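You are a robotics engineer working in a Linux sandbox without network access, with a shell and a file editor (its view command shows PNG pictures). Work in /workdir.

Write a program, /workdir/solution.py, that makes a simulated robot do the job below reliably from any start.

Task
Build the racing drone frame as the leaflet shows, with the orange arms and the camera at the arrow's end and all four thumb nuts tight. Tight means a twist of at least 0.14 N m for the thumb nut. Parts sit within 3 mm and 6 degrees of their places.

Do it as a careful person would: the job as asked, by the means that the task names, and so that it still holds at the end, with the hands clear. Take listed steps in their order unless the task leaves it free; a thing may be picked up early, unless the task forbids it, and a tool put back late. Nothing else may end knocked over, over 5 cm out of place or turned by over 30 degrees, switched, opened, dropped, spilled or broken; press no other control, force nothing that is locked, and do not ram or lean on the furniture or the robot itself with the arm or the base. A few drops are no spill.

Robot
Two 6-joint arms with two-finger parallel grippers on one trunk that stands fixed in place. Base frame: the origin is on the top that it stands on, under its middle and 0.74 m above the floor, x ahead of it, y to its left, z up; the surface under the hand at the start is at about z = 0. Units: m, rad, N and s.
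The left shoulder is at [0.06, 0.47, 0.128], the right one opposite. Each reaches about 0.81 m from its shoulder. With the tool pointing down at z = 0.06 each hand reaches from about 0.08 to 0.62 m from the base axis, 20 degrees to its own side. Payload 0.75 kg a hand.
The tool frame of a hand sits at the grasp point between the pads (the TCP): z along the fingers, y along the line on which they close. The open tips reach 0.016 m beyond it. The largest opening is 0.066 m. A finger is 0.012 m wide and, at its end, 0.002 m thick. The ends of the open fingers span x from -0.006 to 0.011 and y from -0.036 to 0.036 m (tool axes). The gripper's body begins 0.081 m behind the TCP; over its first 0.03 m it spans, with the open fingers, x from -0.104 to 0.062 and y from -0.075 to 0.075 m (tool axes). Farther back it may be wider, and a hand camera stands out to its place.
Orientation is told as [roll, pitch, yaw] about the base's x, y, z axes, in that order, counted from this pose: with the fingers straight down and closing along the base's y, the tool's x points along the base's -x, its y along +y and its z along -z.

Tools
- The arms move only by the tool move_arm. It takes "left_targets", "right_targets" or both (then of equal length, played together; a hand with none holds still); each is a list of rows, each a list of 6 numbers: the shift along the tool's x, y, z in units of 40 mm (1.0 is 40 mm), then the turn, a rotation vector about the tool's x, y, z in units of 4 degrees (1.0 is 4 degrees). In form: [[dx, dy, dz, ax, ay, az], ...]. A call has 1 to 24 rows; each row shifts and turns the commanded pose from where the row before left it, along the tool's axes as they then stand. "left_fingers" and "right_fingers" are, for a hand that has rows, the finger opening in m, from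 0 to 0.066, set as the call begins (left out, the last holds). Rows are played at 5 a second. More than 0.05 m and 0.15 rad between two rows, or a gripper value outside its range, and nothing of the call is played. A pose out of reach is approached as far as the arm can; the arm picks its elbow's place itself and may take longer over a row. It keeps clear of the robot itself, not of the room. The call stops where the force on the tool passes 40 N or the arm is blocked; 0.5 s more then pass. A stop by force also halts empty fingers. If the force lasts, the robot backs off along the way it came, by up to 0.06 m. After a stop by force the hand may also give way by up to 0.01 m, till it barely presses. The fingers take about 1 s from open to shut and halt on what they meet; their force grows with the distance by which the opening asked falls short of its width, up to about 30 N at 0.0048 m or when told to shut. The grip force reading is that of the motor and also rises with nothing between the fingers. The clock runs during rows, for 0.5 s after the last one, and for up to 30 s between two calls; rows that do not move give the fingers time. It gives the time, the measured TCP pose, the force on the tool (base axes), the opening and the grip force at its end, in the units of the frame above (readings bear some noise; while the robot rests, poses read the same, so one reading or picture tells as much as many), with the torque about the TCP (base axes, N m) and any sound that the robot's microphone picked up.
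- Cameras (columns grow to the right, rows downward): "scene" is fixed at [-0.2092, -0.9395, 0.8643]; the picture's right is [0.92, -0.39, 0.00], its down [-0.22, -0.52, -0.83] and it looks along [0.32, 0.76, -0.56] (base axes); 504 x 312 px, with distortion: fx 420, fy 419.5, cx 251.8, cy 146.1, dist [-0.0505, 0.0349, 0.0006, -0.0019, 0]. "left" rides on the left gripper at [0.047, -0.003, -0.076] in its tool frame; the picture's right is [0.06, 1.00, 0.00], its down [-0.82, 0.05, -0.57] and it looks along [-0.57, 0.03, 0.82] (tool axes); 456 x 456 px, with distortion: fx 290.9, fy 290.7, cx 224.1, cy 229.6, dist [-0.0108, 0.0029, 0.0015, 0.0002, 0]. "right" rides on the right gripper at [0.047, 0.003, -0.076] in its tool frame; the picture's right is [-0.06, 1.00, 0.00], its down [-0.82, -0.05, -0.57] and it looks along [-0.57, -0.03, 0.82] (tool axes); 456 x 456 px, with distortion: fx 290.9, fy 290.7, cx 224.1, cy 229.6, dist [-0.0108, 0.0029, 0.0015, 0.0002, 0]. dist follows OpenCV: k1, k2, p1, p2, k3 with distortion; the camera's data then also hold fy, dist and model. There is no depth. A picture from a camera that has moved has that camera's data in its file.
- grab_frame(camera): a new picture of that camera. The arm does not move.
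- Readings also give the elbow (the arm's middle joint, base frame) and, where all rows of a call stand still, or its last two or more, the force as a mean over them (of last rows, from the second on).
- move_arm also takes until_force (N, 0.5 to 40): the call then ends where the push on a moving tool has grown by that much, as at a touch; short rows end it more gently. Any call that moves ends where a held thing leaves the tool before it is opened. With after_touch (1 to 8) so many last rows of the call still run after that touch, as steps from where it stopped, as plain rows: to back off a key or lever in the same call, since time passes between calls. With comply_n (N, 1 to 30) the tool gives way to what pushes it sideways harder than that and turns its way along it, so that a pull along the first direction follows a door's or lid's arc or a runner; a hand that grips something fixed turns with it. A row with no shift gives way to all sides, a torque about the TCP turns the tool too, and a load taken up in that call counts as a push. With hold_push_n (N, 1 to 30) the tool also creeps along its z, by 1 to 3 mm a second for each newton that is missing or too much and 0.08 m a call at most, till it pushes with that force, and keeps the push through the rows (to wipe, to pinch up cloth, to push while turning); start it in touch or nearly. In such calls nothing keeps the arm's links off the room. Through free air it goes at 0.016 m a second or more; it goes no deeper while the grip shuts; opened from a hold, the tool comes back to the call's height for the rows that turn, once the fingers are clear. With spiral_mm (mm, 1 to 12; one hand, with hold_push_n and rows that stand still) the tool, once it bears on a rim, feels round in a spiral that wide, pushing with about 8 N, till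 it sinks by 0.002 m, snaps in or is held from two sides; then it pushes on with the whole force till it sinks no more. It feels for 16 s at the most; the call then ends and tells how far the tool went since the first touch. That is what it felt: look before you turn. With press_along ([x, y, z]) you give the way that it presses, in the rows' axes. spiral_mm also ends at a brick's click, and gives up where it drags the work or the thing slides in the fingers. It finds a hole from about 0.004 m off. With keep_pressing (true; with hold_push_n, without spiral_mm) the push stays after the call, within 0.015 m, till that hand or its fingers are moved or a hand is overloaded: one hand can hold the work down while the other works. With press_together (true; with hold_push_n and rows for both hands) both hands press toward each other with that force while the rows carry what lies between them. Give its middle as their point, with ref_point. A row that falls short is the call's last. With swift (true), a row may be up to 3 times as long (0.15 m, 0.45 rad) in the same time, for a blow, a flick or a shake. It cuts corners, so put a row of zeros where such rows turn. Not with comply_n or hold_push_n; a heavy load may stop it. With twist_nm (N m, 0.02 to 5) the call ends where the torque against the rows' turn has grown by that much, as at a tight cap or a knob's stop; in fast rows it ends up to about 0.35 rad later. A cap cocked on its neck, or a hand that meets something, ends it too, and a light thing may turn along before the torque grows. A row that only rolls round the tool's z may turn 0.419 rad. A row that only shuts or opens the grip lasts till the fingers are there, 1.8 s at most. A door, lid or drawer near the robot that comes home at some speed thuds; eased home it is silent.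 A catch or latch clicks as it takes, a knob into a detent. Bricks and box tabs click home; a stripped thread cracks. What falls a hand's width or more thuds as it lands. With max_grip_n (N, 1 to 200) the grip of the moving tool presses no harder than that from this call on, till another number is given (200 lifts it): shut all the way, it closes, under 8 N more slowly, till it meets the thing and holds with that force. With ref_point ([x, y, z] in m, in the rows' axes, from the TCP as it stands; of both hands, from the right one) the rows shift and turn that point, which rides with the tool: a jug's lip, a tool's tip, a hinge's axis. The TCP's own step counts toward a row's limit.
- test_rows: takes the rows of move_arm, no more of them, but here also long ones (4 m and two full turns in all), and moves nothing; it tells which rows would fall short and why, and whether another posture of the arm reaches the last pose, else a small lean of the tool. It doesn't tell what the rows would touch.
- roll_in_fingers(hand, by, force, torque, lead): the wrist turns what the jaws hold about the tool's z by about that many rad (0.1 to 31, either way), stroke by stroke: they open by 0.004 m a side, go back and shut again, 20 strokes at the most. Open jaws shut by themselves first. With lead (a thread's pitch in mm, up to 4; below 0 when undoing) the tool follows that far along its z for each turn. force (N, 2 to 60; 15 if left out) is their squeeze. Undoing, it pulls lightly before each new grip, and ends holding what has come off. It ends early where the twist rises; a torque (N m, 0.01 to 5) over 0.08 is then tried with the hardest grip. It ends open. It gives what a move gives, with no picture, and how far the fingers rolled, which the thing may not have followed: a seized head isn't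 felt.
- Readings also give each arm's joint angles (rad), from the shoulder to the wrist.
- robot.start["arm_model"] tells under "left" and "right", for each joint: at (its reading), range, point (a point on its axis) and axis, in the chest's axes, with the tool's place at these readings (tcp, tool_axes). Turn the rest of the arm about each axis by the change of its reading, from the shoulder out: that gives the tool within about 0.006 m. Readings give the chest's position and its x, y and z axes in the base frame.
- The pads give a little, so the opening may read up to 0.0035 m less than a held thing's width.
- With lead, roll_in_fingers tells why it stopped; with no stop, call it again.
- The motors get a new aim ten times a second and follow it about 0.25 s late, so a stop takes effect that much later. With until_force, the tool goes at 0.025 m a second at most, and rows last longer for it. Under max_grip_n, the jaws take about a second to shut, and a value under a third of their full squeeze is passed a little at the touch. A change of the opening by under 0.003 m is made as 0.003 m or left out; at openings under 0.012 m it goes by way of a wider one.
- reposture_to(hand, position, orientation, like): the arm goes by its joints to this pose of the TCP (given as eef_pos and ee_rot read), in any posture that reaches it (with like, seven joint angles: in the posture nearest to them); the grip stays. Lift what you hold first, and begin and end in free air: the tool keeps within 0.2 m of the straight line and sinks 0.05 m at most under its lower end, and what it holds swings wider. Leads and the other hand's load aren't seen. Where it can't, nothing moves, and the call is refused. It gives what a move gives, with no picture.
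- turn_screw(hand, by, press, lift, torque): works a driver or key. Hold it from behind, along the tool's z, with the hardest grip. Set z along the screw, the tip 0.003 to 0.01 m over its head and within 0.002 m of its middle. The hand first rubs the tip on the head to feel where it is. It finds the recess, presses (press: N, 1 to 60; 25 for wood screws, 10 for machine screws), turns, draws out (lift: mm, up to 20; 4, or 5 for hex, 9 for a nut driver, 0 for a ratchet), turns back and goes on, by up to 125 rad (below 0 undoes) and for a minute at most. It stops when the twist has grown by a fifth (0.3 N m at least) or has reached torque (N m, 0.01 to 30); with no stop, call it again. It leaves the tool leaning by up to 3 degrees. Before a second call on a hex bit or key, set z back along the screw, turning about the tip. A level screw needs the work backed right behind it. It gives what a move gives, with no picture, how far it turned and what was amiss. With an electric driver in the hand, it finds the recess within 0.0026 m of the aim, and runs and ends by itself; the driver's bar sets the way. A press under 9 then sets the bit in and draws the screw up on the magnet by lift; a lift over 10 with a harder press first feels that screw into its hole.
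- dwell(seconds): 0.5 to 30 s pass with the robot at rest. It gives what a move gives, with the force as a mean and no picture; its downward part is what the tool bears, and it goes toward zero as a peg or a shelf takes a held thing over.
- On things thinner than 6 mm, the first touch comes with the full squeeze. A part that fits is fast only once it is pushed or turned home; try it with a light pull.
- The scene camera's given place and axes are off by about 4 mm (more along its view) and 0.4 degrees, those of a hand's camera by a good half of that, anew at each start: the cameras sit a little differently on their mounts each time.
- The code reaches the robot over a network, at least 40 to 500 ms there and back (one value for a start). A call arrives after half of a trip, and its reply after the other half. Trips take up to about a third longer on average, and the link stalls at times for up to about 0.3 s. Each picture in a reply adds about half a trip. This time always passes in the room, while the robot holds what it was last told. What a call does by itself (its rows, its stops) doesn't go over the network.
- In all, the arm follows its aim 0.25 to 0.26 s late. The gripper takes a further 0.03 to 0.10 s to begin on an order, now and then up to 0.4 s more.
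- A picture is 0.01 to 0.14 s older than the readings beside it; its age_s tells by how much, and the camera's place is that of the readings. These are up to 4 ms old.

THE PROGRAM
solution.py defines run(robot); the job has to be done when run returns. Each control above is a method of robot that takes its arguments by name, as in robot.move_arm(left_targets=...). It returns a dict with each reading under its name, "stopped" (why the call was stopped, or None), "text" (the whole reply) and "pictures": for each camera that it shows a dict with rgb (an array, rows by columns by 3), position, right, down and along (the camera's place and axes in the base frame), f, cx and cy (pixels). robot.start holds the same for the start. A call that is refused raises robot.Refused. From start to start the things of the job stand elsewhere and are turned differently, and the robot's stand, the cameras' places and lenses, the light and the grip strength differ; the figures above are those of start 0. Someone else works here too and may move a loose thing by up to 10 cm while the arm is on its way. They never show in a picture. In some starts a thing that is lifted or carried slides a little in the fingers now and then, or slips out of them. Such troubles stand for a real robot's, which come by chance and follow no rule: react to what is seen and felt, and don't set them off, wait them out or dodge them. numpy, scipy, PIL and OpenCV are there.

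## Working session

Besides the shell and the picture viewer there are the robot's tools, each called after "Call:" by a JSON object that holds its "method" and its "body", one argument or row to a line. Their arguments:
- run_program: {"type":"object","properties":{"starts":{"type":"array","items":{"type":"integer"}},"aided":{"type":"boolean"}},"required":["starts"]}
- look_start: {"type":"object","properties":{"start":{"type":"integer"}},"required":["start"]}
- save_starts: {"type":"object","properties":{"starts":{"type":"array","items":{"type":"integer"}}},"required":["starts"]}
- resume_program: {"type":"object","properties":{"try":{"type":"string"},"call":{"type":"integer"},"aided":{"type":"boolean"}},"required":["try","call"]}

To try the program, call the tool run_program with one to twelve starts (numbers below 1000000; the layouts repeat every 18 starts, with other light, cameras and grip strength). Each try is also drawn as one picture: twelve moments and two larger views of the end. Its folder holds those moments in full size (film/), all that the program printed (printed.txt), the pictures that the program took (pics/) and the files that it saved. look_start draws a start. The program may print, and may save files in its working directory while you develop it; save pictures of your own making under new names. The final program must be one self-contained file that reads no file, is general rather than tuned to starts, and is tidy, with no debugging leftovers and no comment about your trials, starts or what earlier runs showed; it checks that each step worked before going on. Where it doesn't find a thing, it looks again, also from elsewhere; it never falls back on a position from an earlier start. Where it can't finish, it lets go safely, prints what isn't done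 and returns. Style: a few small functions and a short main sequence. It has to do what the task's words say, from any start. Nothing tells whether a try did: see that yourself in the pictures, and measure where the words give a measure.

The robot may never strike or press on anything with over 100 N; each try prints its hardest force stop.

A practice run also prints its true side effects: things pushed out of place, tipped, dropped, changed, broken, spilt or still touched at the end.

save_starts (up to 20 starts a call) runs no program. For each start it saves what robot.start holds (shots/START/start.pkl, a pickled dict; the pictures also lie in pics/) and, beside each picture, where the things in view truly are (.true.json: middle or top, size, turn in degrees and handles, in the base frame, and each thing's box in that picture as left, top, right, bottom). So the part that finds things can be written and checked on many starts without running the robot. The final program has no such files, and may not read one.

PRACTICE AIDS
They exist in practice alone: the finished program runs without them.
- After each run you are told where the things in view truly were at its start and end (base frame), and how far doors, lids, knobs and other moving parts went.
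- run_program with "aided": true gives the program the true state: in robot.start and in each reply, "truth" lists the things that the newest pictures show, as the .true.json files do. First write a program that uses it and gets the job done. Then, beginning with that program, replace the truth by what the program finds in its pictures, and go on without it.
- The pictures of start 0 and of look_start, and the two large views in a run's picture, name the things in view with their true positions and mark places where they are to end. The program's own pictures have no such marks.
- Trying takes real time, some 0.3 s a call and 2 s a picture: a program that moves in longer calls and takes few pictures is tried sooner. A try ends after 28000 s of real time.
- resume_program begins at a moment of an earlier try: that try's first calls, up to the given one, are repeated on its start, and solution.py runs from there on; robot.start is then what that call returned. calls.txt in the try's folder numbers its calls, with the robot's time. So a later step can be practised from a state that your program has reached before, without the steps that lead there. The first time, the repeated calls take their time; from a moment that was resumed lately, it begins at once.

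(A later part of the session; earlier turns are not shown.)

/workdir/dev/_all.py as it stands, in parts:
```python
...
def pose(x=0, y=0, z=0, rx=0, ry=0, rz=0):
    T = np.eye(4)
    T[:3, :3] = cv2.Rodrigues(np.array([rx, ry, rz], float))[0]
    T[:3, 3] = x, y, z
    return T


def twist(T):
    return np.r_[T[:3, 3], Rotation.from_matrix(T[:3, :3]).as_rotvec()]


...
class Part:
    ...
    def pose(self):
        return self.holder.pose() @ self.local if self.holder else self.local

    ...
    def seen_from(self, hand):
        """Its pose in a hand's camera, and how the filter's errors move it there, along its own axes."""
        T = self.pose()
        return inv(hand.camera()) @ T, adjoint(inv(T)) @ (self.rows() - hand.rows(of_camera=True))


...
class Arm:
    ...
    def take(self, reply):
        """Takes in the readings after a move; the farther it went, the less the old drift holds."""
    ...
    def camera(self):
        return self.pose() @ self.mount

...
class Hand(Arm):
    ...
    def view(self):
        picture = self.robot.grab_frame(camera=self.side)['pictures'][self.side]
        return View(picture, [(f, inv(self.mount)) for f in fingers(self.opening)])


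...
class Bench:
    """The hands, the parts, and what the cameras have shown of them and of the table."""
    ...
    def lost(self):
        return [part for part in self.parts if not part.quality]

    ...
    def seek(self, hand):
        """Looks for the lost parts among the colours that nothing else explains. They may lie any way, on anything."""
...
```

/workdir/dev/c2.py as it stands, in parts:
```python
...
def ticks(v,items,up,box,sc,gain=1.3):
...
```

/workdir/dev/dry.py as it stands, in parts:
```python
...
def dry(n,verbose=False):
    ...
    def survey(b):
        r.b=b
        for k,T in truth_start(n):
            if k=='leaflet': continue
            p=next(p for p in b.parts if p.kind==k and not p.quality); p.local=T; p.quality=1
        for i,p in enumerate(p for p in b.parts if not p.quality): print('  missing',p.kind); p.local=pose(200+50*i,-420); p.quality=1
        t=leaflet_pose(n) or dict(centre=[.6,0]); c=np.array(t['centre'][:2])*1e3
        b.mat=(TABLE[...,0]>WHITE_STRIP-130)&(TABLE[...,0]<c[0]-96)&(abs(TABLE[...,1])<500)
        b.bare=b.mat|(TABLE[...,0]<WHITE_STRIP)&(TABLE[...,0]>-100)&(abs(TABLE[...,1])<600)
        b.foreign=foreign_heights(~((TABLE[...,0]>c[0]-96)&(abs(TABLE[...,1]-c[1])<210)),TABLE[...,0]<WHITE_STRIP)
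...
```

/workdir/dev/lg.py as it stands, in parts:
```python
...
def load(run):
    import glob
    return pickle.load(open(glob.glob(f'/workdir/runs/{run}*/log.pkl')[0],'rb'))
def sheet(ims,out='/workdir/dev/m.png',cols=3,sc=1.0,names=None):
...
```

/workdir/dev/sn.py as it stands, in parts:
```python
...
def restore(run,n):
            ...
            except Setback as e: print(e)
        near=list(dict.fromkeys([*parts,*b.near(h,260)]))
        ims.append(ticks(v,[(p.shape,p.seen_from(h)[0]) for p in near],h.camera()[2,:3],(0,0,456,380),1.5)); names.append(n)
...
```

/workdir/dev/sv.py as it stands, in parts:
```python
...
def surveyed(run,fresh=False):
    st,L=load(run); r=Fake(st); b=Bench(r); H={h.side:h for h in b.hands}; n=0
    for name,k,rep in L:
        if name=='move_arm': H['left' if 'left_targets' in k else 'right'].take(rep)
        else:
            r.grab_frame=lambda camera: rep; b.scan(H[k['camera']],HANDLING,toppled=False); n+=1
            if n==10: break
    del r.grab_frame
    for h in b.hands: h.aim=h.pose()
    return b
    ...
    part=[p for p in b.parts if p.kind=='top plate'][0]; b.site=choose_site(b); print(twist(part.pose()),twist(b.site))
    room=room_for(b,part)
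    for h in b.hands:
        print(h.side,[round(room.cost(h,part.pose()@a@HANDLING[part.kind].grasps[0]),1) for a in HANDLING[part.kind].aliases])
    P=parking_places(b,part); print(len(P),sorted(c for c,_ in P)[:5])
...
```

```bash
cd /workdir/dev; export OMP_NUM_THREADS=1 OPENBLAS_NUM_THREADS=1; sed -i "s/dict(centre=\[.6,0\])/dict(centre=[.66,.15])/" dry.py; sed -i "s/b.near(h,260)/b.in_sight(h,v,260)/" sn.py; sed -i "s/b.scan(H\[k\['camera'\]\],HANDLING,toppled=False)/b.scan(H[k['camera']])/; s/room=room_for(b,part)/room=room_for(b,part,22)/; s/grasps\[0\])/grasps[0].tool)/" sv.py; python dry.py 7 11 4 15; ls ../runs | tail -8; grep -v "see\|settle" ../runs/020_start118/events.txt | tail -40
```

```text
The frame is built and its four thumb nuts are tight.
7 cpu 15 calls 757 rows 2672 pics 215 site [240. -15.   0.] l:cam l l:bot l l l l l l l r r r:spa r r l r r r r
The frame is built and its four thumb nuts are tight.
11 cpu 12 calls 770 rows 2765 pics 220 site [220.  15.   0.] r:cam r l:top l r:thu r l:bot l l l l l r r l l l l r r r r
The frame is built and its four thumb nuts are tight.
4 cpu 17 calls 745 rows 2492 pics 215 site [260.   15.    1.8] r:top r l:bot l l l l l l r r r r:spa r r r r r r r
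  missing white arm
The frame is built and its four thumb nuts are tight.
15 cpu 15 calls 754 rows 2542 pics 215 site [220.   15.   -1.6] r:spa r l:bot l l l r l r r l l r:spa r r r r r r r
019_start109
019_start112
019_start113
019_start117
020_start110
020_start114
020_start116
020_start118
 159      offset orange arm#2 [ 0.29  0.    1.   -0.   -0.   -0.01]
 159 > let_go  left orange arm#2 bottom plate#0 (32.0 -32.0 4.0|0.00 0.00 -0.79) [1.   0.6  1.   0.02 0.03 0.03]
 162 > fit_part  white arm (-32.0 -32.0 4.0|-0.00 -0.00 -2.36)
 162 > pick  plan(white arm#3 left at (390.8 453.7 1.2|-0.04 -0.03 -1.75) grasp (29.0 0.0 17.5|0.00 3.14 0.00) goal (169.0 -32.4 4.6|0.00 -0.00 -2.34))
 173 > mount  plan(white arm#3 left at (391.7 453.4 25.1|-0.07 -0.02 -1.75) grasp (29.0 0.0 17.5|0.00 3.14 0.00) goal (168.8 -32.3 4.6|0.00 -0.00 -2.34))
 175 > thread_on  left white arm#3 (-32.0 -32.0 4.0|0.00 0.00 -2.36)
 186 < thread_on left white arm#3 (-32.0 -32.0 4.0|0.00 0.00 -2.36) = True
 186 > press_home  left white arm#3 (-32.0 -32.0 4.0|0.00 0.00 -2.36)
 186      offset white arm#3 [-0.87  0.22 37.98  0.    0.    0.  ]
 191      offset white arm#3 [ 0.07  0.12 -2.3   0.   -0.   -0.  ]
 191 > let_go  left white arm#3 bottom plate#0 (-32.0 -32.0 4.0|0.00 0.00 -2.36) [1.   0.6  1.   0.02 0.03 0.03]
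 194 > fit_part  white arm (-32.0 32.0 4.0|0.00 0.00 2.36)
 194 > pick  plan(white arm#4 left at (485.7 320.2 1.0|0.03 -0.03 1.49) grasp (29.0 0.0 17.5|0.00 3.14 0.00) goal (167.8 31.4 4.5|-0.00 0.00 2.38))
 207 > mount  plan(white arm#4 left at (487.1 320.5 22.8|0.04 -0.03 1.50) grasp (29.0 0.0 17.5|0.00 3.14 0.00) goal (168.1 31.2 4.5|-0.00 0.00 2.38))
 208 STOP stopped in row 9 (left hand): the held thing left the tool; the commanded pose is now the measured one
 208 ! mount stopped in row 9 (left hand): the held thing left the tool; the commanded pose is now the measured one
 208 ! fit_part stopped in row 9 (left hand): the held thing left the tool; the commanded pose is now the measured one
 208 > free_hands 
 213 scan right (165.8 -34.0 193.9|0.01 -2.91 -0.00) lost: [white arm#4]
 215 scan right (167.7 -33.0 187.7|2.10 -2.05 0.29) lost: [white arm#4]
 218 scan right (169.9 -29.9 189.4|-2.12 -2.06 -0.28) lost: [white arm#4]
 220 scan right (179.5 -58.2 246.2|-1.89 -2.25 -0.24) lost: [white arm#4]
 223 scan left (182.1 62.6 249.9|1.91 -2.27 0.26) lost: [white arm#4]
 226 scan right (197.2 -240.4 253.7|-0.50 -2.86 -0.07) lost: [white arm#4]
 228 scan right (199.3 -237.7 252.8|-2.28 -1.90 -0.31) lost: [white arm#4]
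 230 scan right (359.0 -179.1 247.8|0.99 -2.71 0.13) lost: [white arm#4]
 232 scan right (363.1 -178.8 245.1|-0.99 -2.71 -0.12) lost: [white arm#4]
 235 scan left (201.4 240.4 249.8|0.51 -2.85 0.05) lost: [white arm#4]
 237 scan left (201.3 237.1 253.8|2.28 -1.90 0.31) lost: [white arm#4]
 239 scan left (358.4 180.9 249.2|-0.99 -2.71 -0.13) lost: [white arm#4]
 241 scan left (364.0 178.4 245.3|0.99 -2.71 0.13) lost: [white arm#4]
 244 scan right (375.5 -270.2 254.1|2.27 -1.90 0.30) lost: [white arm#4]
 246 scan right (379.7 -268.5 248.8|0.51 -2.84 0.07) lost: [white arm#4]
 249 scan left (377.7 271.6 250.1|-2.26 -1.89 -0.31) lost: [white arm#4]
 251 scan left (379.8 268.1 248.8|-0.51 -2.84 -0.07) lost: [white arm#4]
 254 scan right (357.1 -479.5 252.1|1.65 -2.43 0.21) lost: [white arm#4]
 256 scan right (360.9 -479.9 248.0|-0.28 -2.86 -0.03) lost: [white arm#4]
 259 scan left (356.2 481.4 251.4|-1.65 -2.41 -0.21) lost: [white arm#4]
 261 scan left (360.3 480.1 249.2|0.28 -2.86 0.04) lost: [white arm#4]
 261 > free_hands 
```

```bash
cd /workdir/dev; export OMP_NUM_THREADS=1 OPENBLAS_NUM_THREADS=1; cat > sk.py <<'E'
# replays search pictures with the present seek: sk.py RUN n_watch partindex lo hi
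from sn import *
import copy
run,n,kind,lo,hi=sys.argv[1:6]
b,h,parts,v,m=restore(run,int(n)); st,L=load(run); H={h.side:h for h in b.hands}; r=h.robot
part=parts[-1]; print(part.kind,m); part.holder,part.local,part.quality=None,part.pose(),0
Bench.chart=lambda *a:None; ims=[]; names=[]
_c=Bench.candidates
def cands(*a):
    for f in _c(*a): print('     cand %.2f match %.2f'%(f[0],f[2].match),twist(f[1]).round(2)); yield f
Bench.candidates=cands
for i in range(m,int(hi)):
    name,k,rep=L[i]
    if name=='move_arm': H['left' if 'left_targets' in k else 'right'].take(rep)
    elif i>=int(lo):
        r.grab_frame=lambda camera: rep; h=H[k['camera']]; t0=time.time(); part.quality=0; b.seek(h)
        print(i+1,'%.1fs'%(time.time()-t0),'q %.2f'%part.quality,twist(part.pose()).round(2) if part.quality else '',[p.kind for p in b.lost() if p is not part])
        if part.quality or len(sys.argv)>6:
            v=h.view(); ims.append(ticks(v,[(part.shape,part.seen_from(h)[0])],h.camera()[2,:3],(0,0,456,380),1.0)); names.append(i+1)
        T=[t for t in rep['truth'] if kind in t['name'] and t['tilt']>3]
        if T: print('      truth',[(t['centre'],t['yaw'],t['tilt']) for t in T])
sheet(ims[:9],cols=3,names=names)
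E
python sk.py 020_start118 206 arm 209 262
```

```text
white arm 207
     cand 0.22 match 0.22 [105.   -51.     1.     0.    -0.04   0.  ]
     cand 0.08 match 0.08 [  90.   -123.      1.      0.     -0.04    0.  ]
     cand 0.01 match 0.01 [  90.   -195.      1.      0.     -0.04    0.  ]
     cand 0.01 match 0.01 [  84.   -168.      1.      0.     -0.04    0.  ]
     cand 0.06 match 0.06 [ 99.   117.     1.     0.    -0.04   0.26]
     cand 0.04 match 0.04 [ 84.   -18.     1.     0.01  -0.04   0.39]
     cand 0.01 match 0.01 [96.   57.    1.    0.01 -0.04  0.52]
     cand 0.06 match 0.06 [90.   18.    1.    0.01 -0.04  0.52]
     cand 0.18 match 0.18 [ 117.   -129.      1.      0.01   -0.04    0.52]
     cand 0.04 match 0.04 [99.   90.    1.    0.01 -0.04  0.52]
     cand 0.27 match 0.27 [ 90.   -78.     1.     0.01  -0.04   0.79]
     cand 0.11 match 0.11 [111.     0.     1.     0.01  -0.04   0.79]
     cand 0.06 match 0.06 [ 114.   -165.      1.      0.01   -0.04    0.79]
     cand 0.01 match 0.01 [114.    36.     1.     0.02  -0.04   0.92]
     cand 0.05 match 0.05 [ 147.   -168.      1.      0.02   -0.03    1.05]
     cand 0.08 match 0.08 [132.    69.     1.     0.02  -0.03   1.05]
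     cand 0.24 match 0.24 [144.   -99.     1.     0.02  -0.03   1.05]
     cand 0.04 match 0.04 [135.    18.     1.     0.02  -0.03   1.18]
     cand 0.17 match 0.17 [ 156.   -123.      1.      0.02   -0.03    1.31]
     cand 0.10 match 0.10 [150.    -6.     1.     0.03  -0.03   1.44]
     cand 0.05 match 0.05 [ 165.   -189.      1.      0.03   -0.03    1.57]
     cand 0.01 match 0.01 [ 129.   -189.      1.      0.03   -0.03    1.57]
     cand 0.15 match 0.15 [ 168.   -150.      1.      0.03   -0.03    1.7 ]
     cand 0.03 match 0.03 [144.    45.     1.     0.03  -0.03   1.83]
     cand 0.09 match 0.09 [171.   -93.     1.     0.04  -0.02   2.09]
     cand 0.14 match 0.14 [180.   -66.     1.     0.04  -0.02   2.36]
     cand 0.01 match 0.01 [ 141.   -213.      1.      0.05   -0.02    2.49]
     cand 0.01 match 0.01 [ 165.   -225.      1.      0.05   -0.01    2.62]
     cand 0.02 match 0.02 [168.   138.     1.    -0.05  -0.01  -2.88]
     cand 0.01 match 0.01 [156.    90.     1.    -0.05  -0.01  -2.62]
     cand 0.12 match 0.12 [135.   -36.     1.    -0.04  -0.02  -2.36]
     cand 0.16 match 0.16 [165.    63.     1.    -0.04  -0.02  -1.96]
     cand 0.05 match 0.05 [126.   123.     1.    -0.02  -0.03  -1.18]
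     cand 0.15 match 0.15 [96.   45.   10.3   1.66 -0.05  0.06]
     cand 0.07 match 0.07 [93.    3.   10.3   1.64  0.38  0.45]
     cand 0.11 match 0.11 [102.   -30.    10.3    1.56   0.71   0.75]
     cand 0.07 match 0.07 [111.    75.    10.3    1.62  -0.38  -0.24]
     cand 0.31 match 0.32 [102.   -60.    10.3    1.56   0.71   0.75]
     cand 0.13 match 0.13 [126.   -45.    10.3    1.44   1.03   1.03]
     cand 0.11 match 0.12 [153.   102.    10.3    1.41  -1.01  -0.83]
     cand 0.22 match 0.24 [123.    45.    10.3    1.66  -0.05   0.06]
     cand 0.23 match 0.25 [147.   -81.    10.3    1.33   1.24   1.22]
     cand 0.12 match 0.13 [ 165.   -108.     10.3     1.38    1.14    1.13]
     cand 0.24 match 0.26 [177.   -84.    10.3    1.11   1.55   1.49]
     cand 0.07 match 0.08 [141.    78.    10.3    1.57  -0.59  -0.44]
     cand 0.10 match 0.11 [183.    99.    10.3    1.22  -1.3   -1.11]
     cand 0.31 match 0.35 [165.   -60.    10.3    1.19   1.45   1.4 ]
     cand 0.46 match 0.54 [ 192.   -108.     10.3     1.26    1.35    1.31]
     cand 0.15 match 0.18 [171.    75.    10.3    1.29  -1.21  -1.02]
     cand 0.09 match 0.12 [198.   -66.    10.3    0.93   1.75   1.66]
     cand 0.24 match 0.33 [159.    12.    15.06   1.22  -1.3   -1.11]
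     cand 0.17 match 0.24 [207.   -39.    15.06   0.59  -1.93  -1.72]
     cand 0.15 match 0.24 [ 180.   -132.     10.3     0.83    1.85    1.74]
     cand 0.24 match 0.39 [228.   -57.    10.3    0.21  -2.15  -1.95]
     cand 0.18 match 0.18 [165.    99.    10.3   -1.19   1.45  -1.4 ]
     cand 0.42 match 0.42 [156.    72.    10.3   -1.26   1.35  -1.31]
     cand 0.15 match 0.15 [135.    96.    10.3   -1.38   1.14  -1.13]
     cand 0.16 match 0.16 [126.    63.    10.3   -1.44   1.03  -1.03]
     cand 0.08 match 0.08 [108.    84.    10.3   -1.53   0.82  -0.84]
     cand 0.07 match 0.07 [102.    42.    10.3   -1.56   0.71  -0.75]
     cand 0.32 match 0.34 [147.   -99.    10.3   -1.54  -0.7    0.54]
     cand 0.07 match 0.07 [90.   18.   10.3  -1.64  0.38 -0.45]
     cand 0.19 match 0.20 [111.   -33.    10.3   -1.66   0.16  -0.26]
     cand 0.10 match 0.10 [ 87.   -18.    10.3   -1.66   0.06  -0.16]
     cand 0.09 match 0.10 [ 174.   -114.     10.3    -1.41   -1.01    0.83]
     cand 0.22 match 0.26 [114.   -60.    10.3   -1.57  -0.59   0.44]
     cand 0.17 match 0.20 [171.   -84.    10.3   -1.5   -0.8    0.63]
     cand 0.22 match 0.27 [138.   -48.    10.3   -1.5   -0.8    0.63]
     cand 0.16 match 0.20 [198.   -75.    10.3   -1.22  -1.3    1.11]
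     cand 0.11 match 0.15 [192.   102.    10.3   -1.03   1.65  -1.57]
     cand 0.32 match 0.43 [237.    63.    10.3   -0.36   2.2   -2.03]
     cand 0.12 match 0.16 [141.    12.    10.3   -1.11   1.55  -1.49]
     cand 0.13 match 0.19 [ 162.   -138.     10.3    -1.15   -1.4     1.2 ]
     cand 0.14 match 0.21 [216.    81.    10.3   -0.73   1.94  -1.82]
     cand 0.06 match 0.09 [ 201.   -102.     10.3    -0.7    -1.85    1.64]
     cand 0.15 match 0.23 [168.     0.    15.06  -0.83   1.85  -1.74]
     cand 0.18 match 0.30 [232.43  32.7   53.92   0.07  -2.28   2.08]
213 6.9s q 0.00  []
     cand 0.06 match 0.06 [ 99.   237.     1.     0.    -0.04   0.  ]
     cand 0.01 match 0.01 [ 72.   237.     1.     0.    -0.04   0.  ]
     cand 0.20 match 0.20 [105.   -48.     1.     0.    -0.04   0.  ]
     cand 0.01 match 0.01 [ 54.   192.     1.     0.    -0.04   0.  ]
     cand 0.07 match 0.07 [ 99.   129.     1.     0.    -0.04   0.  ]
     cand 0.01 match 0.01 [ 36.   237.     1.     0.    -0.04   0.  ]
     cand 0.01 match 0.01 [ 66.   126.     1.     0.    -0.04   0.  ]
     cand 0.01 match 0.01 [ 90.   192.     1.     0.    -0.04   0.  ]
     cand 0.03 match 0.03 [ 21.   -72.     1.     0.    -0.04   0.13]
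     cand 0.01 match 0.01 [ 87.   105.     1.     0.    -0.04   0.13]
     cand 0.05 match 0.05 [108.   159.     1.     0.    -0.04   0.13]
     cand 0.05 match 0.05 [108.    84.     1.     0.    -0.04   0.13]
     cand 0.17 match 0.17 [ 48.   -63.     1.     0.    -0.04   0.26]
     cand 0.03 match 0.03 [ 45.   270.     1.     0.01  -0.04   0.39]
     cand 0.05 match 0.05 [102.   270.     1.     0.01  -0.04   0.39]
     cand 0.01 match 0.01 [ 72.   270.     1.     0.01  -0.04   0.39]
     cand 0.06 match 0.06 [114.    51.     1.     0.01  -0.04   0.39]
     cand 0.01 match 0.01 [ 45.   165.     1.     0.01  -0.04   0.52]
     cand 0.07 match 0.07 [ 78.   -54.     1.     0.01  -0.04   0.65]
     cand 0.06 match 0.06 [123.   210.     1.     0.01  -0.04   0.65]
     cand 0.01 match 0.01 [ 30.   210.     1.     0.01  -0.04   0.65]
     cand 0.07 match 0.07 [138.    81.     1.     0.02  -0.04   0.92]
     cand 0.13 match 0.13 [120.    -3.     1.     0.02  -0.04   0.92]
     cand 0.04 match 0.04 [  6.   243.     1.     0.02  -0.04   0.92]
     cand 0.07 match 0.07 [126.   240.     1.     0.02  -0.04   0.92]
     cand 0.06 match 0.06 [147.   141.     1.     0.02  -0.03   1.05]
     cand 0.11 match 0.11 [141.    18.     1.     0.02  -0.03   1.05]
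     cand 0.06 match 0.06 [150.   108.     1.     0.02  -0.03   1.31]
     cand 0.01 match 0.01 [120.   111.     1.     0.02  -0.03   1.31]
     cand 0.10 match 0.10 [129.   -30.     1.     0.03  -0.03   1.44]
     cand 0.01 match 0.01 [105.    21.     1.     0.03  -0.03   1.57]
     cand 0.07 match 0.07 [174.   171.     1.     0.03  -0.03   1.7 ]
     cand 0.03 match 0.03 [144.    45.     1.     0.03  -0.03   1.7 ]
     cand 0.11 match 0.11 [180.    75.     1.     0.03  -0.03   1.83]
     cand 0.01 match 0.01 [72.   75.    1.    0.03 -0.03  1.83]
     cand 0.01 match 0.01 [ 75.   168.     1.     0.03  -0.03   1.83]
     cand 0.03 match 0.03 [180.   126.     1.     0.04  -0.02   2.09]
     cand 0.03 match 0.03 [168.   222.     1.     0.04  -0.02   2.22]
     cand 0.01 match 0.01 [147.   195.     1.     0.04  -0.02   2.36]
     cand 0.01 match 0.01 [144.   168.     1.     0.05  -0.01   2.62]
     cand 0.11 match 0.11 [159.   -81.     1.     0.05  -0.01   2.88]
     cand 0.03 match 0.03 [114.   294.     1.     0.06  -0.     3.01]
     cand 0.05 match 0.05 [156.   294.     1.     0.06  -0.     3.01]
     cand 0.00 match 0.00 [120.   183.     1.    -0.05  -0.01  -2.75]
     cand 0.08 match 0.08 [87.   42.    1.   -0.02 -0.03 -1.18]
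     cand 0.23 match 0.23 [108.    45.    10.3    1.66  -0.05   0.06]
     cand 0.09 match 0.09 [ 99.   -18.    10.3    1.59   0.6    0.65]
     cand 0.14 match 0.14 [120.   -42.    10.3    1.48   0.92   0.94]
     cand 0.13 match 0.13 [111.    72.    10.3    1.62  -0.38  -0.24]
     cand 0.09 match 0.09 [102.    15.    10.3    1.65   0.27   0.36]
     cand 0.22 match 0.23 [105.   -66.    10.3   -0.07  -2.28  -2.08]
     cand 0.06 match 0.06 [129.    96.    10.3    1.54  -0.7   -0.54]
     cand 0.11 match 0.12 [126.   -15.    10.3    0.47  -2.01  -1.8 ]
     cand 0.13 match 0.14 [189.   105.    10.3    1.22  -1.3   -1.11]
     cand 0.23 match 0.24 [159.   -72.    10.3    1.26   1.35   1.31]
     cand 0.14 match 0.15 [156.   105.    10.3    1.41  -1.01  -0.83]
     cand 0.10 match 0.11 [  81.   -102.     10.3     0.61    2.03    1.89]
     cand 0.08 match 0.09 [ 165.   -105.     10.3     1.44    1.03    1.03]
     cand 0.23 match 0.25 [138.   -90.    10.3    1.38   1.14   1.13]
     cand 0.05 match 0.05 [  57.   -120.     10.3     0.93    1.75    1.66]
     cand 0.49 match 0.54 [ 192.   -111.     10.3     1.26    1.35    1.31]
     cand 0.39 match 0.43 [183.   -84.    10.3    1.11   1.55   1.49]
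     cand 0.11 match 0.12 [147.    75.    10.3    1.57  -0.59  -0.44]
     cand 0.22 match 0.25 [ 75.   -75.    10.3    0.36   2.2    2.03]
     cand 0.05 match 0.06 [  27.   -108.     10.3     1.03    1.65    1.57]
     cand 0.12 match 0.14 [111.   -93.    41.9    0.49   2.12   1.96]
     cand 0.08 match 0.09 [ 54.   -93.    10.3    0.73   1.94   1.82]
     cand 0.18 match 0.21 [198.    78.    10.3    1.15  -1.4   -1.2 ]
     cand 0.13 match 0.13 [180.   102.    10.3   -1.11   1.55  -1.49]
     cand 0.13 match 0.13 [147.   102.    10.3   -1.33   1.24  -1.22]
     cand 0.47 match 0.47 [147.    72.    10.3   -1.33   1.24  -1.22]
     cand 0.16 match 0.16 [120.    63.    10.3   -1.48   0.92  -0.94]
     cand 0.12 match 0.12 [120.    90.    10.3   -1.48   0.92  -0.94]
     cand 0.09 match 0.10 [99.   42.   10.3  -1.59  0.6  -0.65]
     cand 0.06 match 0.06 [  30.   -111.     10.3    -1.46   -0.9     0.73]
     cand 0.25 match 0.26 [111.   -54.    10.3   -1.66  -0.05  -0.06]
     cand 0.29 match 0.31 [150.   -99.    10.3   -1.54  -0.7    0.54]
     cand 0.16 match 0.18 [114.   -12.    10.3   -1.64   0.38  -0.45]
     cand 0.17 match 0.19 [93.   15.   10.3  -1.64  0.38 -0.45]
     cand 0.12 match 0.13 [ 174.   -114.     10.3    -1.41   -1.01    0.83]
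     cand 0.22 match 0.24 [180.    72.    10.3   -1.11   1.55  -1.49]
     cand 0.06 match 0.06 [  87.   -105.     10.3    -1.07   -1.49    1.3 ]
     cand 0.09 match 0.10 [114.   -96.    41.9   -0.9   -1.68   1.47]
     cand 0.07 match 0.08 [  57.   -114.     10.3    -1.29   -1.21    1.02]
     cand 0.13 match 0.14 [ 93.   -33.    10.3   -1.65  -0.16   0.04]
     cand 0.09 match 0.10 [210.    93.    10.3   -0.83   1.85  -1.74]
     cand 0.11 match 0.13 [   3.   -108.     10.3    -1.54   -0.7     0.54]
     cand 0.12 match 0.14 [174.   -84.    10.3   -1.5   -0.8    0.63]
     cand 0.08 match 0.10 [ 93.   -78.    10.3   -0.7   -1.85   1.64]
     cand 0.34 match 0.45 [243.    57.    10.3   -0.22   2.28  -2.1 ]
     cand 0.09 match 0.12 [ 66.   -75.    10.3   -0.7   -1.85   1.64]
     cand 0.08 match 0.10 [237.    90.    10.3   -0.73   1.94  -1.82]
     cand 0.07 match 0.10 [120.    15.    10.3   -0.49   2.12  -1.96]
     cand 0.08 match 0.13 [174.    12.    15.09  -0.93   1.75  -1.66]
215 5.4s q 0.00  []
     cand 0.01 match 0.01 [  39.   -234.      1.      0.     -0.04    0.  ]
     cand 0.01 match 0.01 [  78.   -237.      1.      0.     -0.04    0.  ]
     cand 0.03 match 0.03 [90.   30.    1.    0.   -0.04  0.  ]
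     cand 0.06 match 0.06 [ 105.   -237.      1.      0.     -0.04    0.  ]
     cand 0.06 match 0.06 [ 111.   -291.      1.      0.     -0.04    0.  ]
     cand 0.05 match 0.05 [  21.   -288.      1.      0.     -0.04    0.  ]
     cand 0.01 match 0.01 [  66.   -288.      1.      0.     -0.04    0.  ]
     cand 0.09 match 0.09 [84.   -6.    1.    0.   -0.04  0.13]
     cand 0.04 match 0.04 [ 117.   -213.      1.      0.     -0.04    0.26]
     cand 0.01 match 0.01 [  90.   -213.      1.      0.     -0.04    0.26]
     cand 0.01 match 0.01 [  57.   -213.      1.      0.     -0.04    0.26]
     cand 0.04 match 0.04 [  99.   -162.      1.      0.01   -0.04    0.39]
     cand 0.01 match 0.01 [  18.   -252.      1.      0.01   -0.04    0.39]
     cand 0.01 match 0.01 [  66.   -162.      1.      0.01   -0.04    0.39]
     cand 0.01 match 0.01 [  57.   -255.      1.      0.01   -0.04    0.39]
     cand 0.05 match 0.05 [ 129.   -249.      1.      0.01   -0.04    0.65]
     cand 0.17 match 0.17 [ 111.   -138.      1.      0.01   -0.04    0.65]
     cand 0.20 match 0.20 [  81.   -135.      1.      0.01   -0.04    0.65]
     cand 0.01 match 0.01 [ 105.   -264.      1.      0.01   -0.04    0.79]
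     cand 0.05 match 0.05 [ 111.   -186.      1.      0.01   -0.04    0.79]
     cand 0.01 match 0.01 [  84.   -186.      1.      0.01   -0.04    0.79]
     cand 0.18 match 0.18 [ 138.   -111.      1.      0.02   -0.04    0.92]
     cand 0.12 match 0.12 [ 132.   -156.      1.      0.02   -0.04    0.92]
     cand 0.06 match 0.06 [ 141.   -201.      1.      0.02   -0.03    1.05]
     cand 0.06 match 0.06 [ 150.   -267.      1.      0.02   -0.03    1.05]
     cand 0.06 match 0.06 [108.   -24.     1.     0.02  -0.03   1.05]
     cand 0.14 match 0.14 [ 162.   -135.      1.      0.02   -0.03    1.31]
     cand 0.09 match 0.09 [ 180.   -207.      1.      0.03   -0.03    1.44]
     cand 0.05 match 0.05 [ 180.   -267.      1.      0.03   -0.03    1.44]
     cand 0.11 match 0.11 [ 156.   -360.      1.      0.03   -0.03    1.57]
     cand 0.01 match 0.01 [ 147.   -228.      1.      0.03   -0.03    1.57]
     cand 0.10 match 0.10 [ 174.   -111.      1.      0.03   -0.03    1.57]
     cand 0.09 match 0.09 [ 183.   -354.      1.      0.03   -0.03    1.57]
     cand 0.04 match 0.04 [ 156.   -177.      1.      0.04   -0.02    1.96]
     cand 0.02 match 0.02 [132.   -12.     1.     0.04  -0.02   2.09]
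     cand 0.12 match 0.12 [174.   -78.     1.     0.04  -0.02   2.22]
     cand 0.01 match 0.01 [ 147.   -297.      1.      0.05   -0.01    2.62]
     cand 0.03 match 0.03 [ 177.   -297.      1.      0.05   -0.01    2.62]
     cand 0.06 match 0.06 [132.    54.     1.     0.05  -0.01   2.88]
< truncated lines 214-1717 >
...10.3     1.6    -0.48   -0.34]
     cand 0.13 match 0.26 [ 585.   -561.     10.3     0.83    1.85    1.74]
     cand 0.20 match 0.40 [ 540.   -546.     10.3     1.53    0.82    0.84]
     cand 0.20 match 0.40 [ 543.   -612.     10.3     1.46   -0.9    -0.73]
     cand 0.23 match 0.46 [ 522.   -657.     10.3     1.62   -0.38   -0.24]
     cand 0.31 match 0.45 [ 519.   -459.     10.3     1.65   -0.16   -0.04]
     cand 0.14 match 0.21 [ 507.   -429.     10.3     1.62   -0.38   -0.24]
     cand 0.19 match 0.41 [ 546.   -639.     10.3     1.54   -0.7    -0.54]
     cand 0.11 match 0.25 [ 498.   -504.     10.3     1.62    0.49    0.55]
     cand 0.22 match 0.33 [ 576.   -411.     10.3     1.15   -1.4    -1.2 ]
     cand 0.17 match 0.39 [ 561.   -522.     10.3     1.19    1.45    1.4 ]
     cand 0.19 match 0.43 [ 624.   -513.     10.3    -0.07   -2.28   -2.08]
     cand 0.14 match 0.32 [ 609.   -540.     10.3     0.49    2.12    1.96]
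     cand 0.23 match 0.37 [ 612.   -435.     10.3     0.8    -1.76   -1.56]
     cand 0.27 match 0.44 [ 522.   -489.     10.3     1.62    0.49    0.55]
     cand 0.16 match 0.37 [ 516.   -627.     10.3     1.57   -0.59   -0.44]
     cand 0.23 match 0.37 [ 546.   -462.     10.3     1.54   -0.7    -0.54]
     cand 0.14 match 0.33 [ 507.   -543.     10.3     1.64    0.38    0.45]
     cand 0.17 match 0.27 [ 522.   -378.     10.3     1.54   -0.7    -0.54]
     cand 0.10 match 0.17 [ 603.   -369.     10.3     1.07   -1.49   -1.3 ]
     cand 0.42 match 0.47 [ 528.   -411.     10.3    -1.33    1.24   -1.22]
     cand 0.22 match 0.38 [ 546.   -570.     10.3    -1.35   -1.11    0.92]
     cand 0.31 match 0.40 [ 561.   -408.     10.3    -1.11    1.55   -1.49]
     cand 0.32 match 0.45 [ 540.   -384.     10.3    -1.38    1.14   -1.13]
     cand 0.35 match 0.48 [ 534.   -441.     10.3    -1.48    0.92   -0.94]
     cand 0.18 match 0.36 [ 519.   -507.     10.3    -1.66   -0.05   -0.06]
     cand 0.25 match 0.50 [ 519.   -663.     10.3    -1.59    0.6    -0.65]
     cand 0.16 match 0.32 [ 528.   -549.     10.3    -1.6    -0.48    0.34]
     cand 0.25 match 0.35 [ 525.   -480.     10.3    -1.56    0.71   -0.75]
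     cand 0.21 match 0.42 [ 537.   -615.     10.3    -1.38    1.14   -1.13]
     cand 0.22 match 0.33 [ 501.   -432.     10.3    -1.59    0.6    -0.65]
     cand 0.24 match 0.36 [ 603.   -429.     10.3    -0.61    2.03   -1.89]
     cand 0.17 match 0.36 [ 588.   -561.     10.3    -1.07   -1.49    1.3 ]
     cand 0.15 match 0.33 [ 612.   -627.     10.3    -0.73    1.94   -1.82]
     cand 0.16 match 0.25 [ 594.   -378.     10.3    -0.93    1.75   -1.66]
     cand 0.10 match 0.22 [ 516.   -573.     10.3    -1.6    -0.48    0.34]
     cand 0.07 match 0.16 [ 555.   -642.     10.3    -1.66   -0.05   -0.06]
     cand 0.20 match 0.46 [ 639.   -681.     10.3    -0.07   -2.22    2.02]
     cand 0.17 match 0.39 [ 624.   -507.     10.3    -0.35   -2.08    1.88]
     cand 0.20 match 0.33 [ 501.   -399.     10.3    -1.56    0.71   -0.75]
     cand 0.16 match 0.37 [ 630.   -654.     10.3    -0.36    2.2    -2.03]
     cand 0.24 match 0.39 [ 636.   -429.     10.3     0.07   -2.28    2.08]
     cand 0.19 match 0.44 [ 516.   -633.     10.3    -1.53    0.82   -0.84]
     cand 0.15 match 0.35 [ 561.   -543.     10.3    -1.5    -0.8     0.63]
256 5.0s q 0.00  []
     cand 0.14 match 0.14 [162.   393.     1.     0.02  -0.03   1.18]
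     cand 0.15 match 0.15 [180.   426.     1.     0.03  -0.03   1.44]
     cand 0.21 match 0.21 [186.   462.     1.    -0.03  -0.03  -1.83]
     cand 0.14 match 0.20 [192.   498.     1.    -0.03  -0.03  -1.7 ]
     cand 0.14 match 0.15 [189.   399.     1.     0.03  -0.03   1.57]
     cand 0.90 match 0.92 [411.   249.     3.26   0.02  -0.04   0.92]
     cand 0.33 match 0.34 [540.   309.     1.     0.03  -0.03   1.7 ]
     cand 0.10 match 0.15 [171.   516.     1.    -0.02  -0.03  -1.31]
     cand 0.17 match 0.18 [558.   144.     1.     0.04  -0.02   1.96]
     cand 0.13 match 0.14 [585.   339.     1.     0.05  -0.02   2.49]
     cand 0.15 match 0.16 [561.   195.     1.    -0.04  -0.02  -1.96]
     cand 0.16 match 0.18 [576.   165.     1.     0.04  -0.02   2.22]
     cand 0.20 match 0.23 [591.   300.     1.     0.05  -0.01   2.62]
     cand 0.16 match 0.18 [597.   147.     1.     0.05  -0.01   2.62]
     cand 0.12 match 0.13 [600.   177.     1.    -0.05  -0.01  -2.62]
     cand 0.17 match 0.19 [555.   351.     1.    -0.04  -0.02  -1.96]
     cand 0.28 match 0.31 [606.   204.     1.     0.05  -0.01   2.88]
     cand 0.23 match 0.27 [456.   297.     1.     0.05  -0.01   2.88]
     cand 0.09 match 0.10 [156.   366.     1.     0.02  -0.04   0.92]
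     cand 0.25 match 0.29 [543.   234.     1.    -0.02  -0.03  -1.18]
     cand 0.16 match 0.19 [534.   372.     1.    -0.02  -0.03  -1.05]
     cand 0.12 match 0.14 [546.   168.     1.    -0.02  -0.03  -1.05]
     cand 0.13 match 0.16 [549.   117.     1.     0.01  -0.04   0.79]
     cand 0.18 match 0.26 [195.   510.    10.3    1.15  -1.4   -1.2 ]
     cand 0.46 match 0.50 [453.   306.    10.3    0.7   -1.85  -1.64]
     cand 0.17 match 0.26 [207.   537.    10.3    1.07  -1.49  -1.3 ]
     cand 0.21 match 0.23 [201.   483.    10.3    0.99  -1.59  -1.38]
     cand 0.16 match 0.25 [177.   531.    10.3    1.29  -1.21  -1.02]
     cand 0.30 match 0.35 [534.   201.    10.3    1.33   1.24   1.22]
     cand 0.37 match 0.45 [540.   147.    10.3    1.46  -0.9   -0.73]
     cand 0.35 match 0.43 [462.   333.    10.3    0.8   -1.76  -1.56]
     cand 0.11 match 0.13 [225.   462.    10.3    0.7   -1.85  -1.64]
     cand 0.56 match 0.70 [402.   252.    12.56   1.48   0.92   0.94]
     cand 0.27 match 0.34 [528.   336.    10.3    1.57  -0.59  -0.44]
     cand 0.12 match 0.15 [150.   375.    10.3    1.33   1.24   1.22]
     cand 0.10 match 0.12 [186.   414.    10.3    1.03   1.65   1.57]
     cand 0.28 match 0.35 [513.   132.    10.3    1.57  -0.59  -0.44]
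     cand 0.10 match 0.13 [198.   438.    10.3    0.93   1.75   1.66]
     cand 0.10 match 0.13 [153.   348.    10.3    1.26   1.35   1.31]
     cand 0.13 match 0.17 [177.   384.    10.3    1.11   1.55   1.49]
     cand 0.32 match 0.42 [465.   282.    10.3    0.35  -2.08  -1.88]
     cand 0.12 match 0.16 [531.   402.    10.3    1.5   -0.8   -0.63]
     cand 0.06 match 0.08 [231.   489.    10.3    0.8   -1.76  -1.56]
     cand 0.05 match 0.07 [237.   438.    10.3    0.35  -2.08  -1.88]
     cand 0.13 match 0.25 [177.   558.    10.3    1.29  -1.21  -1.02]
     cand 0.20 match 0.26 [522.   366.    10.3    1.5   -0.8   -0.63]
     cand 0.25 match 0.35 [534.   309.    10.3    1.62  -0.38  -0.24]
     cand 0.20 match 0.27 [531.   267.    10.3    1.57  -0.59  -0.44]
     cand 0.21 match 0.29 [588.   216.    10.3    0.73   1.94   1.82]
     cand 0.15 match 0.21 [588.   333.    10.3    0.73   1.94   1.82]
     cand 0.07 match 0.10 [204.   387.    10.3    0.73   1.94   1.82]
     cand 0.19 match 0.27 [537.   174.    10.3    1.38   1.14   1.13]
     cand 0.19 match 0.28 [516.   222.    10.3    1.62   0.49   0.55]
     cand 0.15 match 0.21 [495.   348.    10.3    1.6   -0.48  -0.34]
     cand 0.16 match 0.23 [486.   117.    10.3    1.64  -0.27  -0.14]
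     cand 0.21 match 0.31 [507.   318.    10.3    1.64  -0.27  -0.14]
     cand 0.19 match 0.28 [630.   276.    10.3    0.21  -2.15  -1.95]
     cand 0.13 match 0.28 [156.   579.    10.3    1.41  -1.01  -0.83]
     cand 0.06 match 0.09 [228.   399.    10.3    0.22   2.28   2.1 ]
     cand 0.39 match 0.61 [609.   360.    10.3    0.36   2.2    2.03]
     cand 0.10 match 0.16 [501.   195.    10.3    1.65   0.27   0.36]
     cand 0.18 match 0.28 [498.   243.    10.3    1.66   0.16   0.26]
     cand 0.10 match 0.16 [495.   378.    10.3    1.62  -0.38  -0.24]
     cand 0.17 match 0.27 [615.   225.    10.3    0.49   2.12   1.96]
     cand 0.17 match 0.29 [510.   168.    10.3    1.59   0.6    0.65]
     cand 0.21 match 0.21 [177.   420.    10.3   -1.29  -1.21   1.02]
     cand 0.16 match 0.16 [177.   393.    10.3   -1.29  -1.21   1.02]
     cand 0.25 match 0.26 [201.   438.    10.3   -1.07  -1.49   1.3 ]
     cand 0.23 match 0.25 [207.   411.    10.3   -1.07  -1.49   1.3 ]
     cand 0.15 match 0.16 [165.   369.    10.3   -1.35  -1.11   0.92]
     cand 0.41 match 0.48 [525.   369.    10.3   -1.38   1.14  -1.13]
     cand 0.30 match 0.36 [519.   342.    10.3   -1.44   1.03  -1.03]
     cand 0.31 match 0.38 [525.   141.    10.3   -1.44   1.03  -1.03]
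     cand 0.40 match 0.48 [414.   252.    10.3   -1.54  -0.7    0.54]
     cand 0.23 match 0.29 [396.   210.    10.3   -1.35  -1.11   0.92]
     cand 0.31 match 0.38 [519.   297.    10.3   -1.56   0.71  -0.75]
     cand 0.12 match 0.15 [216.   462.    10.3   -0.8   -1.76   1.56]
     cand 0.06 match 0.11 [186.   513.    10.3   -1.03   1.65  -1.57]
     cand 0.14 match 0.18 [525.   192.    10.3   -1.6   -0.48   0.34]
     cand 0.26 match 0.34 [366.   207.    10.3   -1.5   -0.8    0.63]
     cand 0.20 match 0.25 [549.   174.    10.3   -1.5   -0.8    0.63]
     cand 0.17 match 0.22 [147.   345.    10.3   -1.41  -1.01   0.83]
     cand 0.16 match 0.21 [510.   222.    10.3   -1.65  -0.16   0.04]
     cand 0.20 match 0.26 [510.   249.    10.3   -1.59   0.6   -0.65]
     cand 0.07 match 0.09 [237.   480.    10.3   -0.59  -1.93   1.72]
     cand 0.15 match 0.20 [486.   303.    10.3   -1.62   0.49  -0.55]
     cand 0.25 match 0.33 [459.   309.    10.3   -0.35  -2.08   1.88]
     cand 0.11 match 0.16 [219.   378.    10.3   -0.8   -1.76   1.56]
     cand 0.27 match 0.38 [501.   276.    10.3   -1.64   0.38  -0.45]
     cand 0.18 match 0.36 [189.   540.    10.3   -1.03   1.65  -1.57]
     cand 0.26 match 0.36 [624.   273.    10.3   -0.21  -2.15   1.95]
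     cand 0.17 match 0.24 [135.   369.    10.3   -1.5   -0.8    0.63]
     cand 0.17 match 0.25 [549.   357.    10.3   -1.19   1.45  -1.4 ]
     cand 0.19 match 0.27 [531.   273.    10.3   -1.48   0.92  -0.94]
     cand 0.05 match 0.10 [216.   558.    10.3   -0.61   2.03  -1.89]
     cand 0.20 match 0.30 [621.   315.    10.3   -0.36   2.2   -2.03]
     cand 0.21 match 0.31 [558.   147.    10.3   -1.11   1.55  -1.49]
     cand 0.22 match 0.32 [537.   321.    10.3   -0.21  -2.15   1.95]
     cand 0.18 match 0.27 [516.   396.    10.3   -1.48   0.92  -0.94]
     cand 0.06 match 0.14 [249.   507.    10.3   -0.21  -2.15   1.95]
     cand 0.11 match 0.17 [534.   237.    10.3   -1.66  -0.05  -0.06]
     cand 0.09 match 0.14 [195.   486.    10.3   -0.83   1.85  -1.74]
     cand 0.17 match 0.26 [597.   330.    10.3   -0.61   2.03  -1.89]
     cand 0.16 match 0.25 [468.   279.    10.3   -1.66   0.16  -0.26]
     cand 0.16 match 0.24 [549.   210.    10.3   -1.62  -0.38   0.24]
     cand 0.18 match 0.29 [474.   354.    10.3   -0.83   1.85  -1.74]
     cand 0.12 match 0.19 [513.   168.    10.3   -1.64  -0.27   0.14]
     cand 0.12 match 0.20 [603.   147.    10.3   -0.83   1.85  -1.74]
     cand 0.17 match 0.28 [465.   381.    10.3   -1.66  -0.05  -0.06]
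     cand 0.21 match 0.35 [468.   411.    10.3   -1.65   0.27  -0.36]
259 5.8s q 0.90 [408.4  251.32   6.89   0.02  -0.04   0.92] []
     cand 0.14 match 0.21 [735.   615.     1.     0.04  -0.02   1.96]
     cand 0.18 match 0.27 [729.   588.     1.     0.03  -0.03   1.83]
     cand 0.14 match 0.21 [744.   543.     1.     0.04  -0.02   2.09]
     cand 0.16 match 0.25 [729.   669.     1.    -0.03  -0.03  -1.83]
     cand 0.17 match 0.25 [747.   510.     1.     0.04  -0.02   2.09]
     cand 0.12 match 0.18 [756.   597.     1.     0.04  -0.02   2.22]
     cand 0.08 match 0.13 [768.   555.     1.     0.05  -0.02   2.49]
     cand 0.17 match 0.25 [741.   642.     1.    -0.03  -0.03  -1.57]
     cand 0.07 match 0.11 [774.   513.     1.     0.05  -0.01   2.62]
     cand 0.10 match 0.10 [768.   486.     1.    -0.05  -0.02  -2.49]
     cand 0.11 match 0.13 [768.   459.     1.     0.05  -0.02   2.49]
     cand 0.08 match 0.10 [774.   429.     1.     0.05  -0.01   2.75]
     cand 0.03 match 0.04 [735.   474.     1.     0.01  -0.04   0.65]
     cand 0.24 match 0.31 [618.   372.     1.     0.05  -0.01   2.88]
     cand 0.03 match 0.04 [744.   441.     1.    -0.    -0.04  -0.13]
     cand 0.15 match 0.21 [432.   270.     1.     0.06  -0.     3.01]
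     cand 0.02 match 0.05 [720.   561.     1.     0.01  -0.04   0.65]
     cand 0.01 match 0.02 [717.   531.     1.     0.    -0.04   0.  ]
     cand 0.29 match 0.40 [549.   384.     1.    -0.    -0.04  -0.13]
     cand 0.01 match 0.02 [717.   495.     1.     0.    -0.04   0.13]
     cand 0.21 match 0.35 [753.   501.    10.3    1.07  -1.49  -1.3 ]
     cand 0.20 match 0.34 [744.   534.    10.3    1.15  -1.4   -1.2 ]
     cand 0.14 match 0.18 [771.   480.    10.3    0.9   -1.68  -1.47]
     cand 0.14 match 0.26 [726.   513.    10.3    1.29  -1.21  -1.02]
     cand 0.28 match 0.37 [744.   474.    10.3    1.22  -1.3   -1.11]
     cand 0.14 match 0.25 [732.   648.    10.3    0.73   1.94   1.82]
     cand 0.19 match 0.35 [735.   561.    10.3    1.22  -1.3   -1.11]
     cand 0.12 match 0.23 [720.   684.    10.3    0.22   2.28   2.1 ]
     cand 0.09 match 0.13 [774.   453.    10.3    0.8   -1.76  -1.56]
     cand 0.12 match 0.25 [714.   543.    10.3    1.35  -1.11  -0.92]
     cand 0.09 match 0.14 [747.   447.    10.3    1.5   -0.8   -0.63]
     cand 0.13 match 0.29 [711.   630.    10.3    1.11   1.55   1.49]
     cand 0.11 match 0.16 [774.   423.    10.3    0.49   2.12   1.96]
     cand 0.40 match 0.63 [618.   366.    10.3    0.22   2.28   2.1 ]
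     cand 0.10 match 0.16 [714.   474.    10.3    1.46  -0.9   -0.73]
     cand 0.11 match 0.17 [717.   447.    10.3    1.57  -0.59  -0.44]
     cand 0.07 match 0.17 [702.   498.    10.3    1.46  -0.9   -0.73]
     cand 0.17 match 0.28 [738.   516.    10.3   -1.03   1.65  -1.57]
     cand 0.15 match 0.25 [711.   492.    10.3   -1.26   1.35  -1.31]
     cand 0.08 match 0.14 [774.   492.    10.3   -0.61   2.03  -1.89]
     cand 0.14 match 0.25 [711.   519.    10.3   -1.26   1.35  -1.31]
     cand 0.16 match 0.21 [741.   480.    10.3   -0.93   1.75  -1.66]
     cand 0.18 match 0.33 [729.   639.    10.3   -1.07  -1.49   1.3 ]
     cand 0.18 match 0.23 [777.   459.    10.3   -0.49   2.12  -1.96]
     cand 0.21 match 0.28 [711.   459.    10.3   -1.26   1.35  -1.31]
     cand 0.13 match 0.25 [708.   567.    10.3   -1.26   1.35  -1.31]
     cand 0.10 match 0.20 [726.   669.    10.3   -0.7   -1.85   1.64]
     cand 0.08 match 0.17 [699.   687.    10.3   -0.47  -2.01   1.8 ]
     cand 0.22 match 0.33 [753.   357.    10.3   -1.07  -1.49   1.3 ]
     cand 0.23 match 0.36 [738.   447.    10.3   -1.33   1.24  -1.22]
     cand 0.39 match 0.63 [606.   378.    10.3   -1.66   0.16  -0.26]
     cand 0.17 match 0.28 [774.   432.    10.3   -0.49   2.12  -1.96]
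     cand 0.17 match 0.28 [723.   351.    10.3   -1.29  -1.21   1.02]
     cand 0.06 match 0.14 [654.   687.    10.3   -0.47  -2.01   1.8 ]
     cand 0.17 match 0.29 [768.   384.    10.3   -0.9   -1.68   1.47]
261 3.1s q 0.00  []
```

```bash
cd /workdir/dev; export OMP_NUM_THREADS=1 OPENBLAS_NUM_THREADS=1; python - <<'E'
s=open('sk.py').read()
s=s.replace("""    for f in _c(*a): print('     cand %.2f match %.2f'%(f[0],f[2].match),twist(f[1]).round(2)); yield f""","""    F=sorted(_c(*a),key=lambda f:-f[0])
    for f in F[:2]: print('     cand of %d: %.2f match %.2f'%(len(F),f[0],f[2].match),twist(f[1]).round(1).tolist())
    return F""")
open('sk.py','w').write(s)
E
python sk.py 020_start118 206 arm 218 262 | cut -c1-150
```

```text
white arm 207
     cand of 119: 0.54 match 0.60 [192.0, -114.0, 10.3, 1.3, 1.3, 1.3]
     cand of 119: 0.35 match 0.39 [69.0, -51.0, 10.3, 0.1, -2.2, -2.0]
220 10.3s q 0.00  []
     cand of 111: 0.58 match 0.58 [159.0, 72.0, 10.3, -1.3, 1.3, -1.3]
     cand of 111: 0.50 match 0.53 [129.0, 54.0, 10.3, 1.7, -0.1, 0.1]
223 8.2s q 0.00  []
     cand of 93: 0.39 match 0.45 [525.0, -411.0, 10.3, -1.3, 1.2, -1.2]
     cand of 93: 0.34 match 0.47 [114.0, -99.0, 41.8, -1.7, -0.2, 0.0]
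226 5.9s q 0.00  []
     cand of 121: 0.29 match 0.32 [174.0, -393.0, 10.3, 1.3, -1.2, -1.0]
     cand of 121: 0.26 match 0.34 [66.0, -348.0, 10.3, 1.6, -0.3, -0.1]
228 8.9s q 0.00  []
     cand of 100: 0.52 match 0.66 [618.0, 24.0, 10.3, -0.6, 2.0, -1.9]
     cand of 100: 0.49 match 0.51 [540.0, 42.0, 1.0, 0.0, -0.0, 1.6]
230 6.6s q 0.00  []
     cand of 96: 0.49 match 0.55 [609.0, -420.0, 10.3, 0.6, 2.0, 1.9]
     cand of 96: 0.44 match 0.56 [561.0, -390.0, 10.3, -1.6, 0.4, -0.5]
232 6.1s q 0.00  []
     cand of 102: 0.50 match 0.59 [393.0, 237.0, 12.7, 1.5, 0.9, 0.9]
     cand of 102: 0.49 match 0.51 [186.0, 129.0, 10.3, -1.1, 1.6, -1.5]
235 6.1s q 0.00  []
     cand of 111: 0.29 match 0.31 [174.0, 378.0, 10.3, -1.2, -1.3, 1.1]
     cand of 111: 0.28 match 0.32 [39.0, 339.0, 10.3, -1.7, -0.2, 0.0]
237 6.9s q 0.00  []
     cand of 96: 0.95 match 0.96 [411.0, 249.0, 3.3, 0.0, -0.0, 0.9]
     cand of 96: 0.45 match 0.49 [453.0, 306.0, 10.3, 0.8, -1.8, -1.6]
239 6.7s q 0.95 [410.05 248.98   0.83   0.05  -0.09   0.92] []
     cand of 86: 0.94 match 0.96 [408.0, 246.0, 3.3, 0.0, -0.0, 0.9]
     cand of 86: 0.49 match 0.55 [453.0, 306.0, 10.3, 0.8, -1.8, -1.6]
241 4.8s q 0.94 [410.12 249.17   0.1    0.04  -0.1    0.91] []
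     cand of 59: 0.45 match 0.45 [126.0, 69.0, 10.3, -1.5, 0.8, -0.8]
     cand of 59: 0.43 match 0.43 [153.0, 63.0, 10.3, -1.4, 1.1, -1.1]
244 5.1s q 0.00  []
     cand of 74: 0.44 match 0.54 [627.0, 42.0, 10.3, -0.7, 1.9, -1.8]
     cand of 74: 0.41 match 0.53 [561.0, -6.0, 10.3, 1.6, 0.4, 0.5]
246 5.3s q 0.00  []
     cand of 82: 0.96 match 0.97 [411.0, 246.0, 3.3, 0.0, -0.0, 0.9]
     cand of 82: 0.48 match 0.49 [168.0, 30.0, 59.9, 1.5, 0.8, 0.8]
249 5.4s q 0.96 [409.11 248.68   4.63   0.04  -0.03   0.92] []
     cand of 96: 0.96 match 0.98 [411.0, 252.0, 3.3, 0.0, -0.0, 0.9]
     cand of 96: 0.51 match 0.67 [462.0, 324.0, 10.3, 0.8, -1.8, -1.6]
251 6.2s q 0.96 [409.16 248.65   4.75   0.03  -0.05   0.92] []
     cand of 66: 0.32 match 0.33 [663.0, -213.0, 1.0, 0.0, -0.0, 0.1]
     cand of 66: 0.30 match 0.39 [351.0, -216.0, 1.0, -0.0, -0.0, -0.3]
254 3.6s q 0.00  []
     cand of 69: 0.41 match 0.48 [528.0, -408.0, 10.3, -1.3, 1.2, -1.2]
     cand of 69: 0.37 match 0.39 [546.0, -441.0, 1.0, -0.0, -0.0, -1.7]
256 4.0s q 0.00  []
     cand of 116: 0.91 match 0.93 [411.0, 249.0, 3.3, 0.0, -0.0, 0.9]
     cand of 116: 0.58 match 0.71 [402.0, 252.0, 12.6, 1.5, 0.9, 0.9]
259 5.5s q 0.91 [408.56 251.5    7.03   0.02  -0.04   0.92] []
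     cand of 54: 0.29 match 0.41 [549.0, 384.0, 1.0, -0.0, -0.0, -0.1]
     cand of 54: 0.28 match 0.36 [744.0, 474.0, 10.3, 1.2, -1.3, -1.1]
261 2.5s q 0.00  []
```

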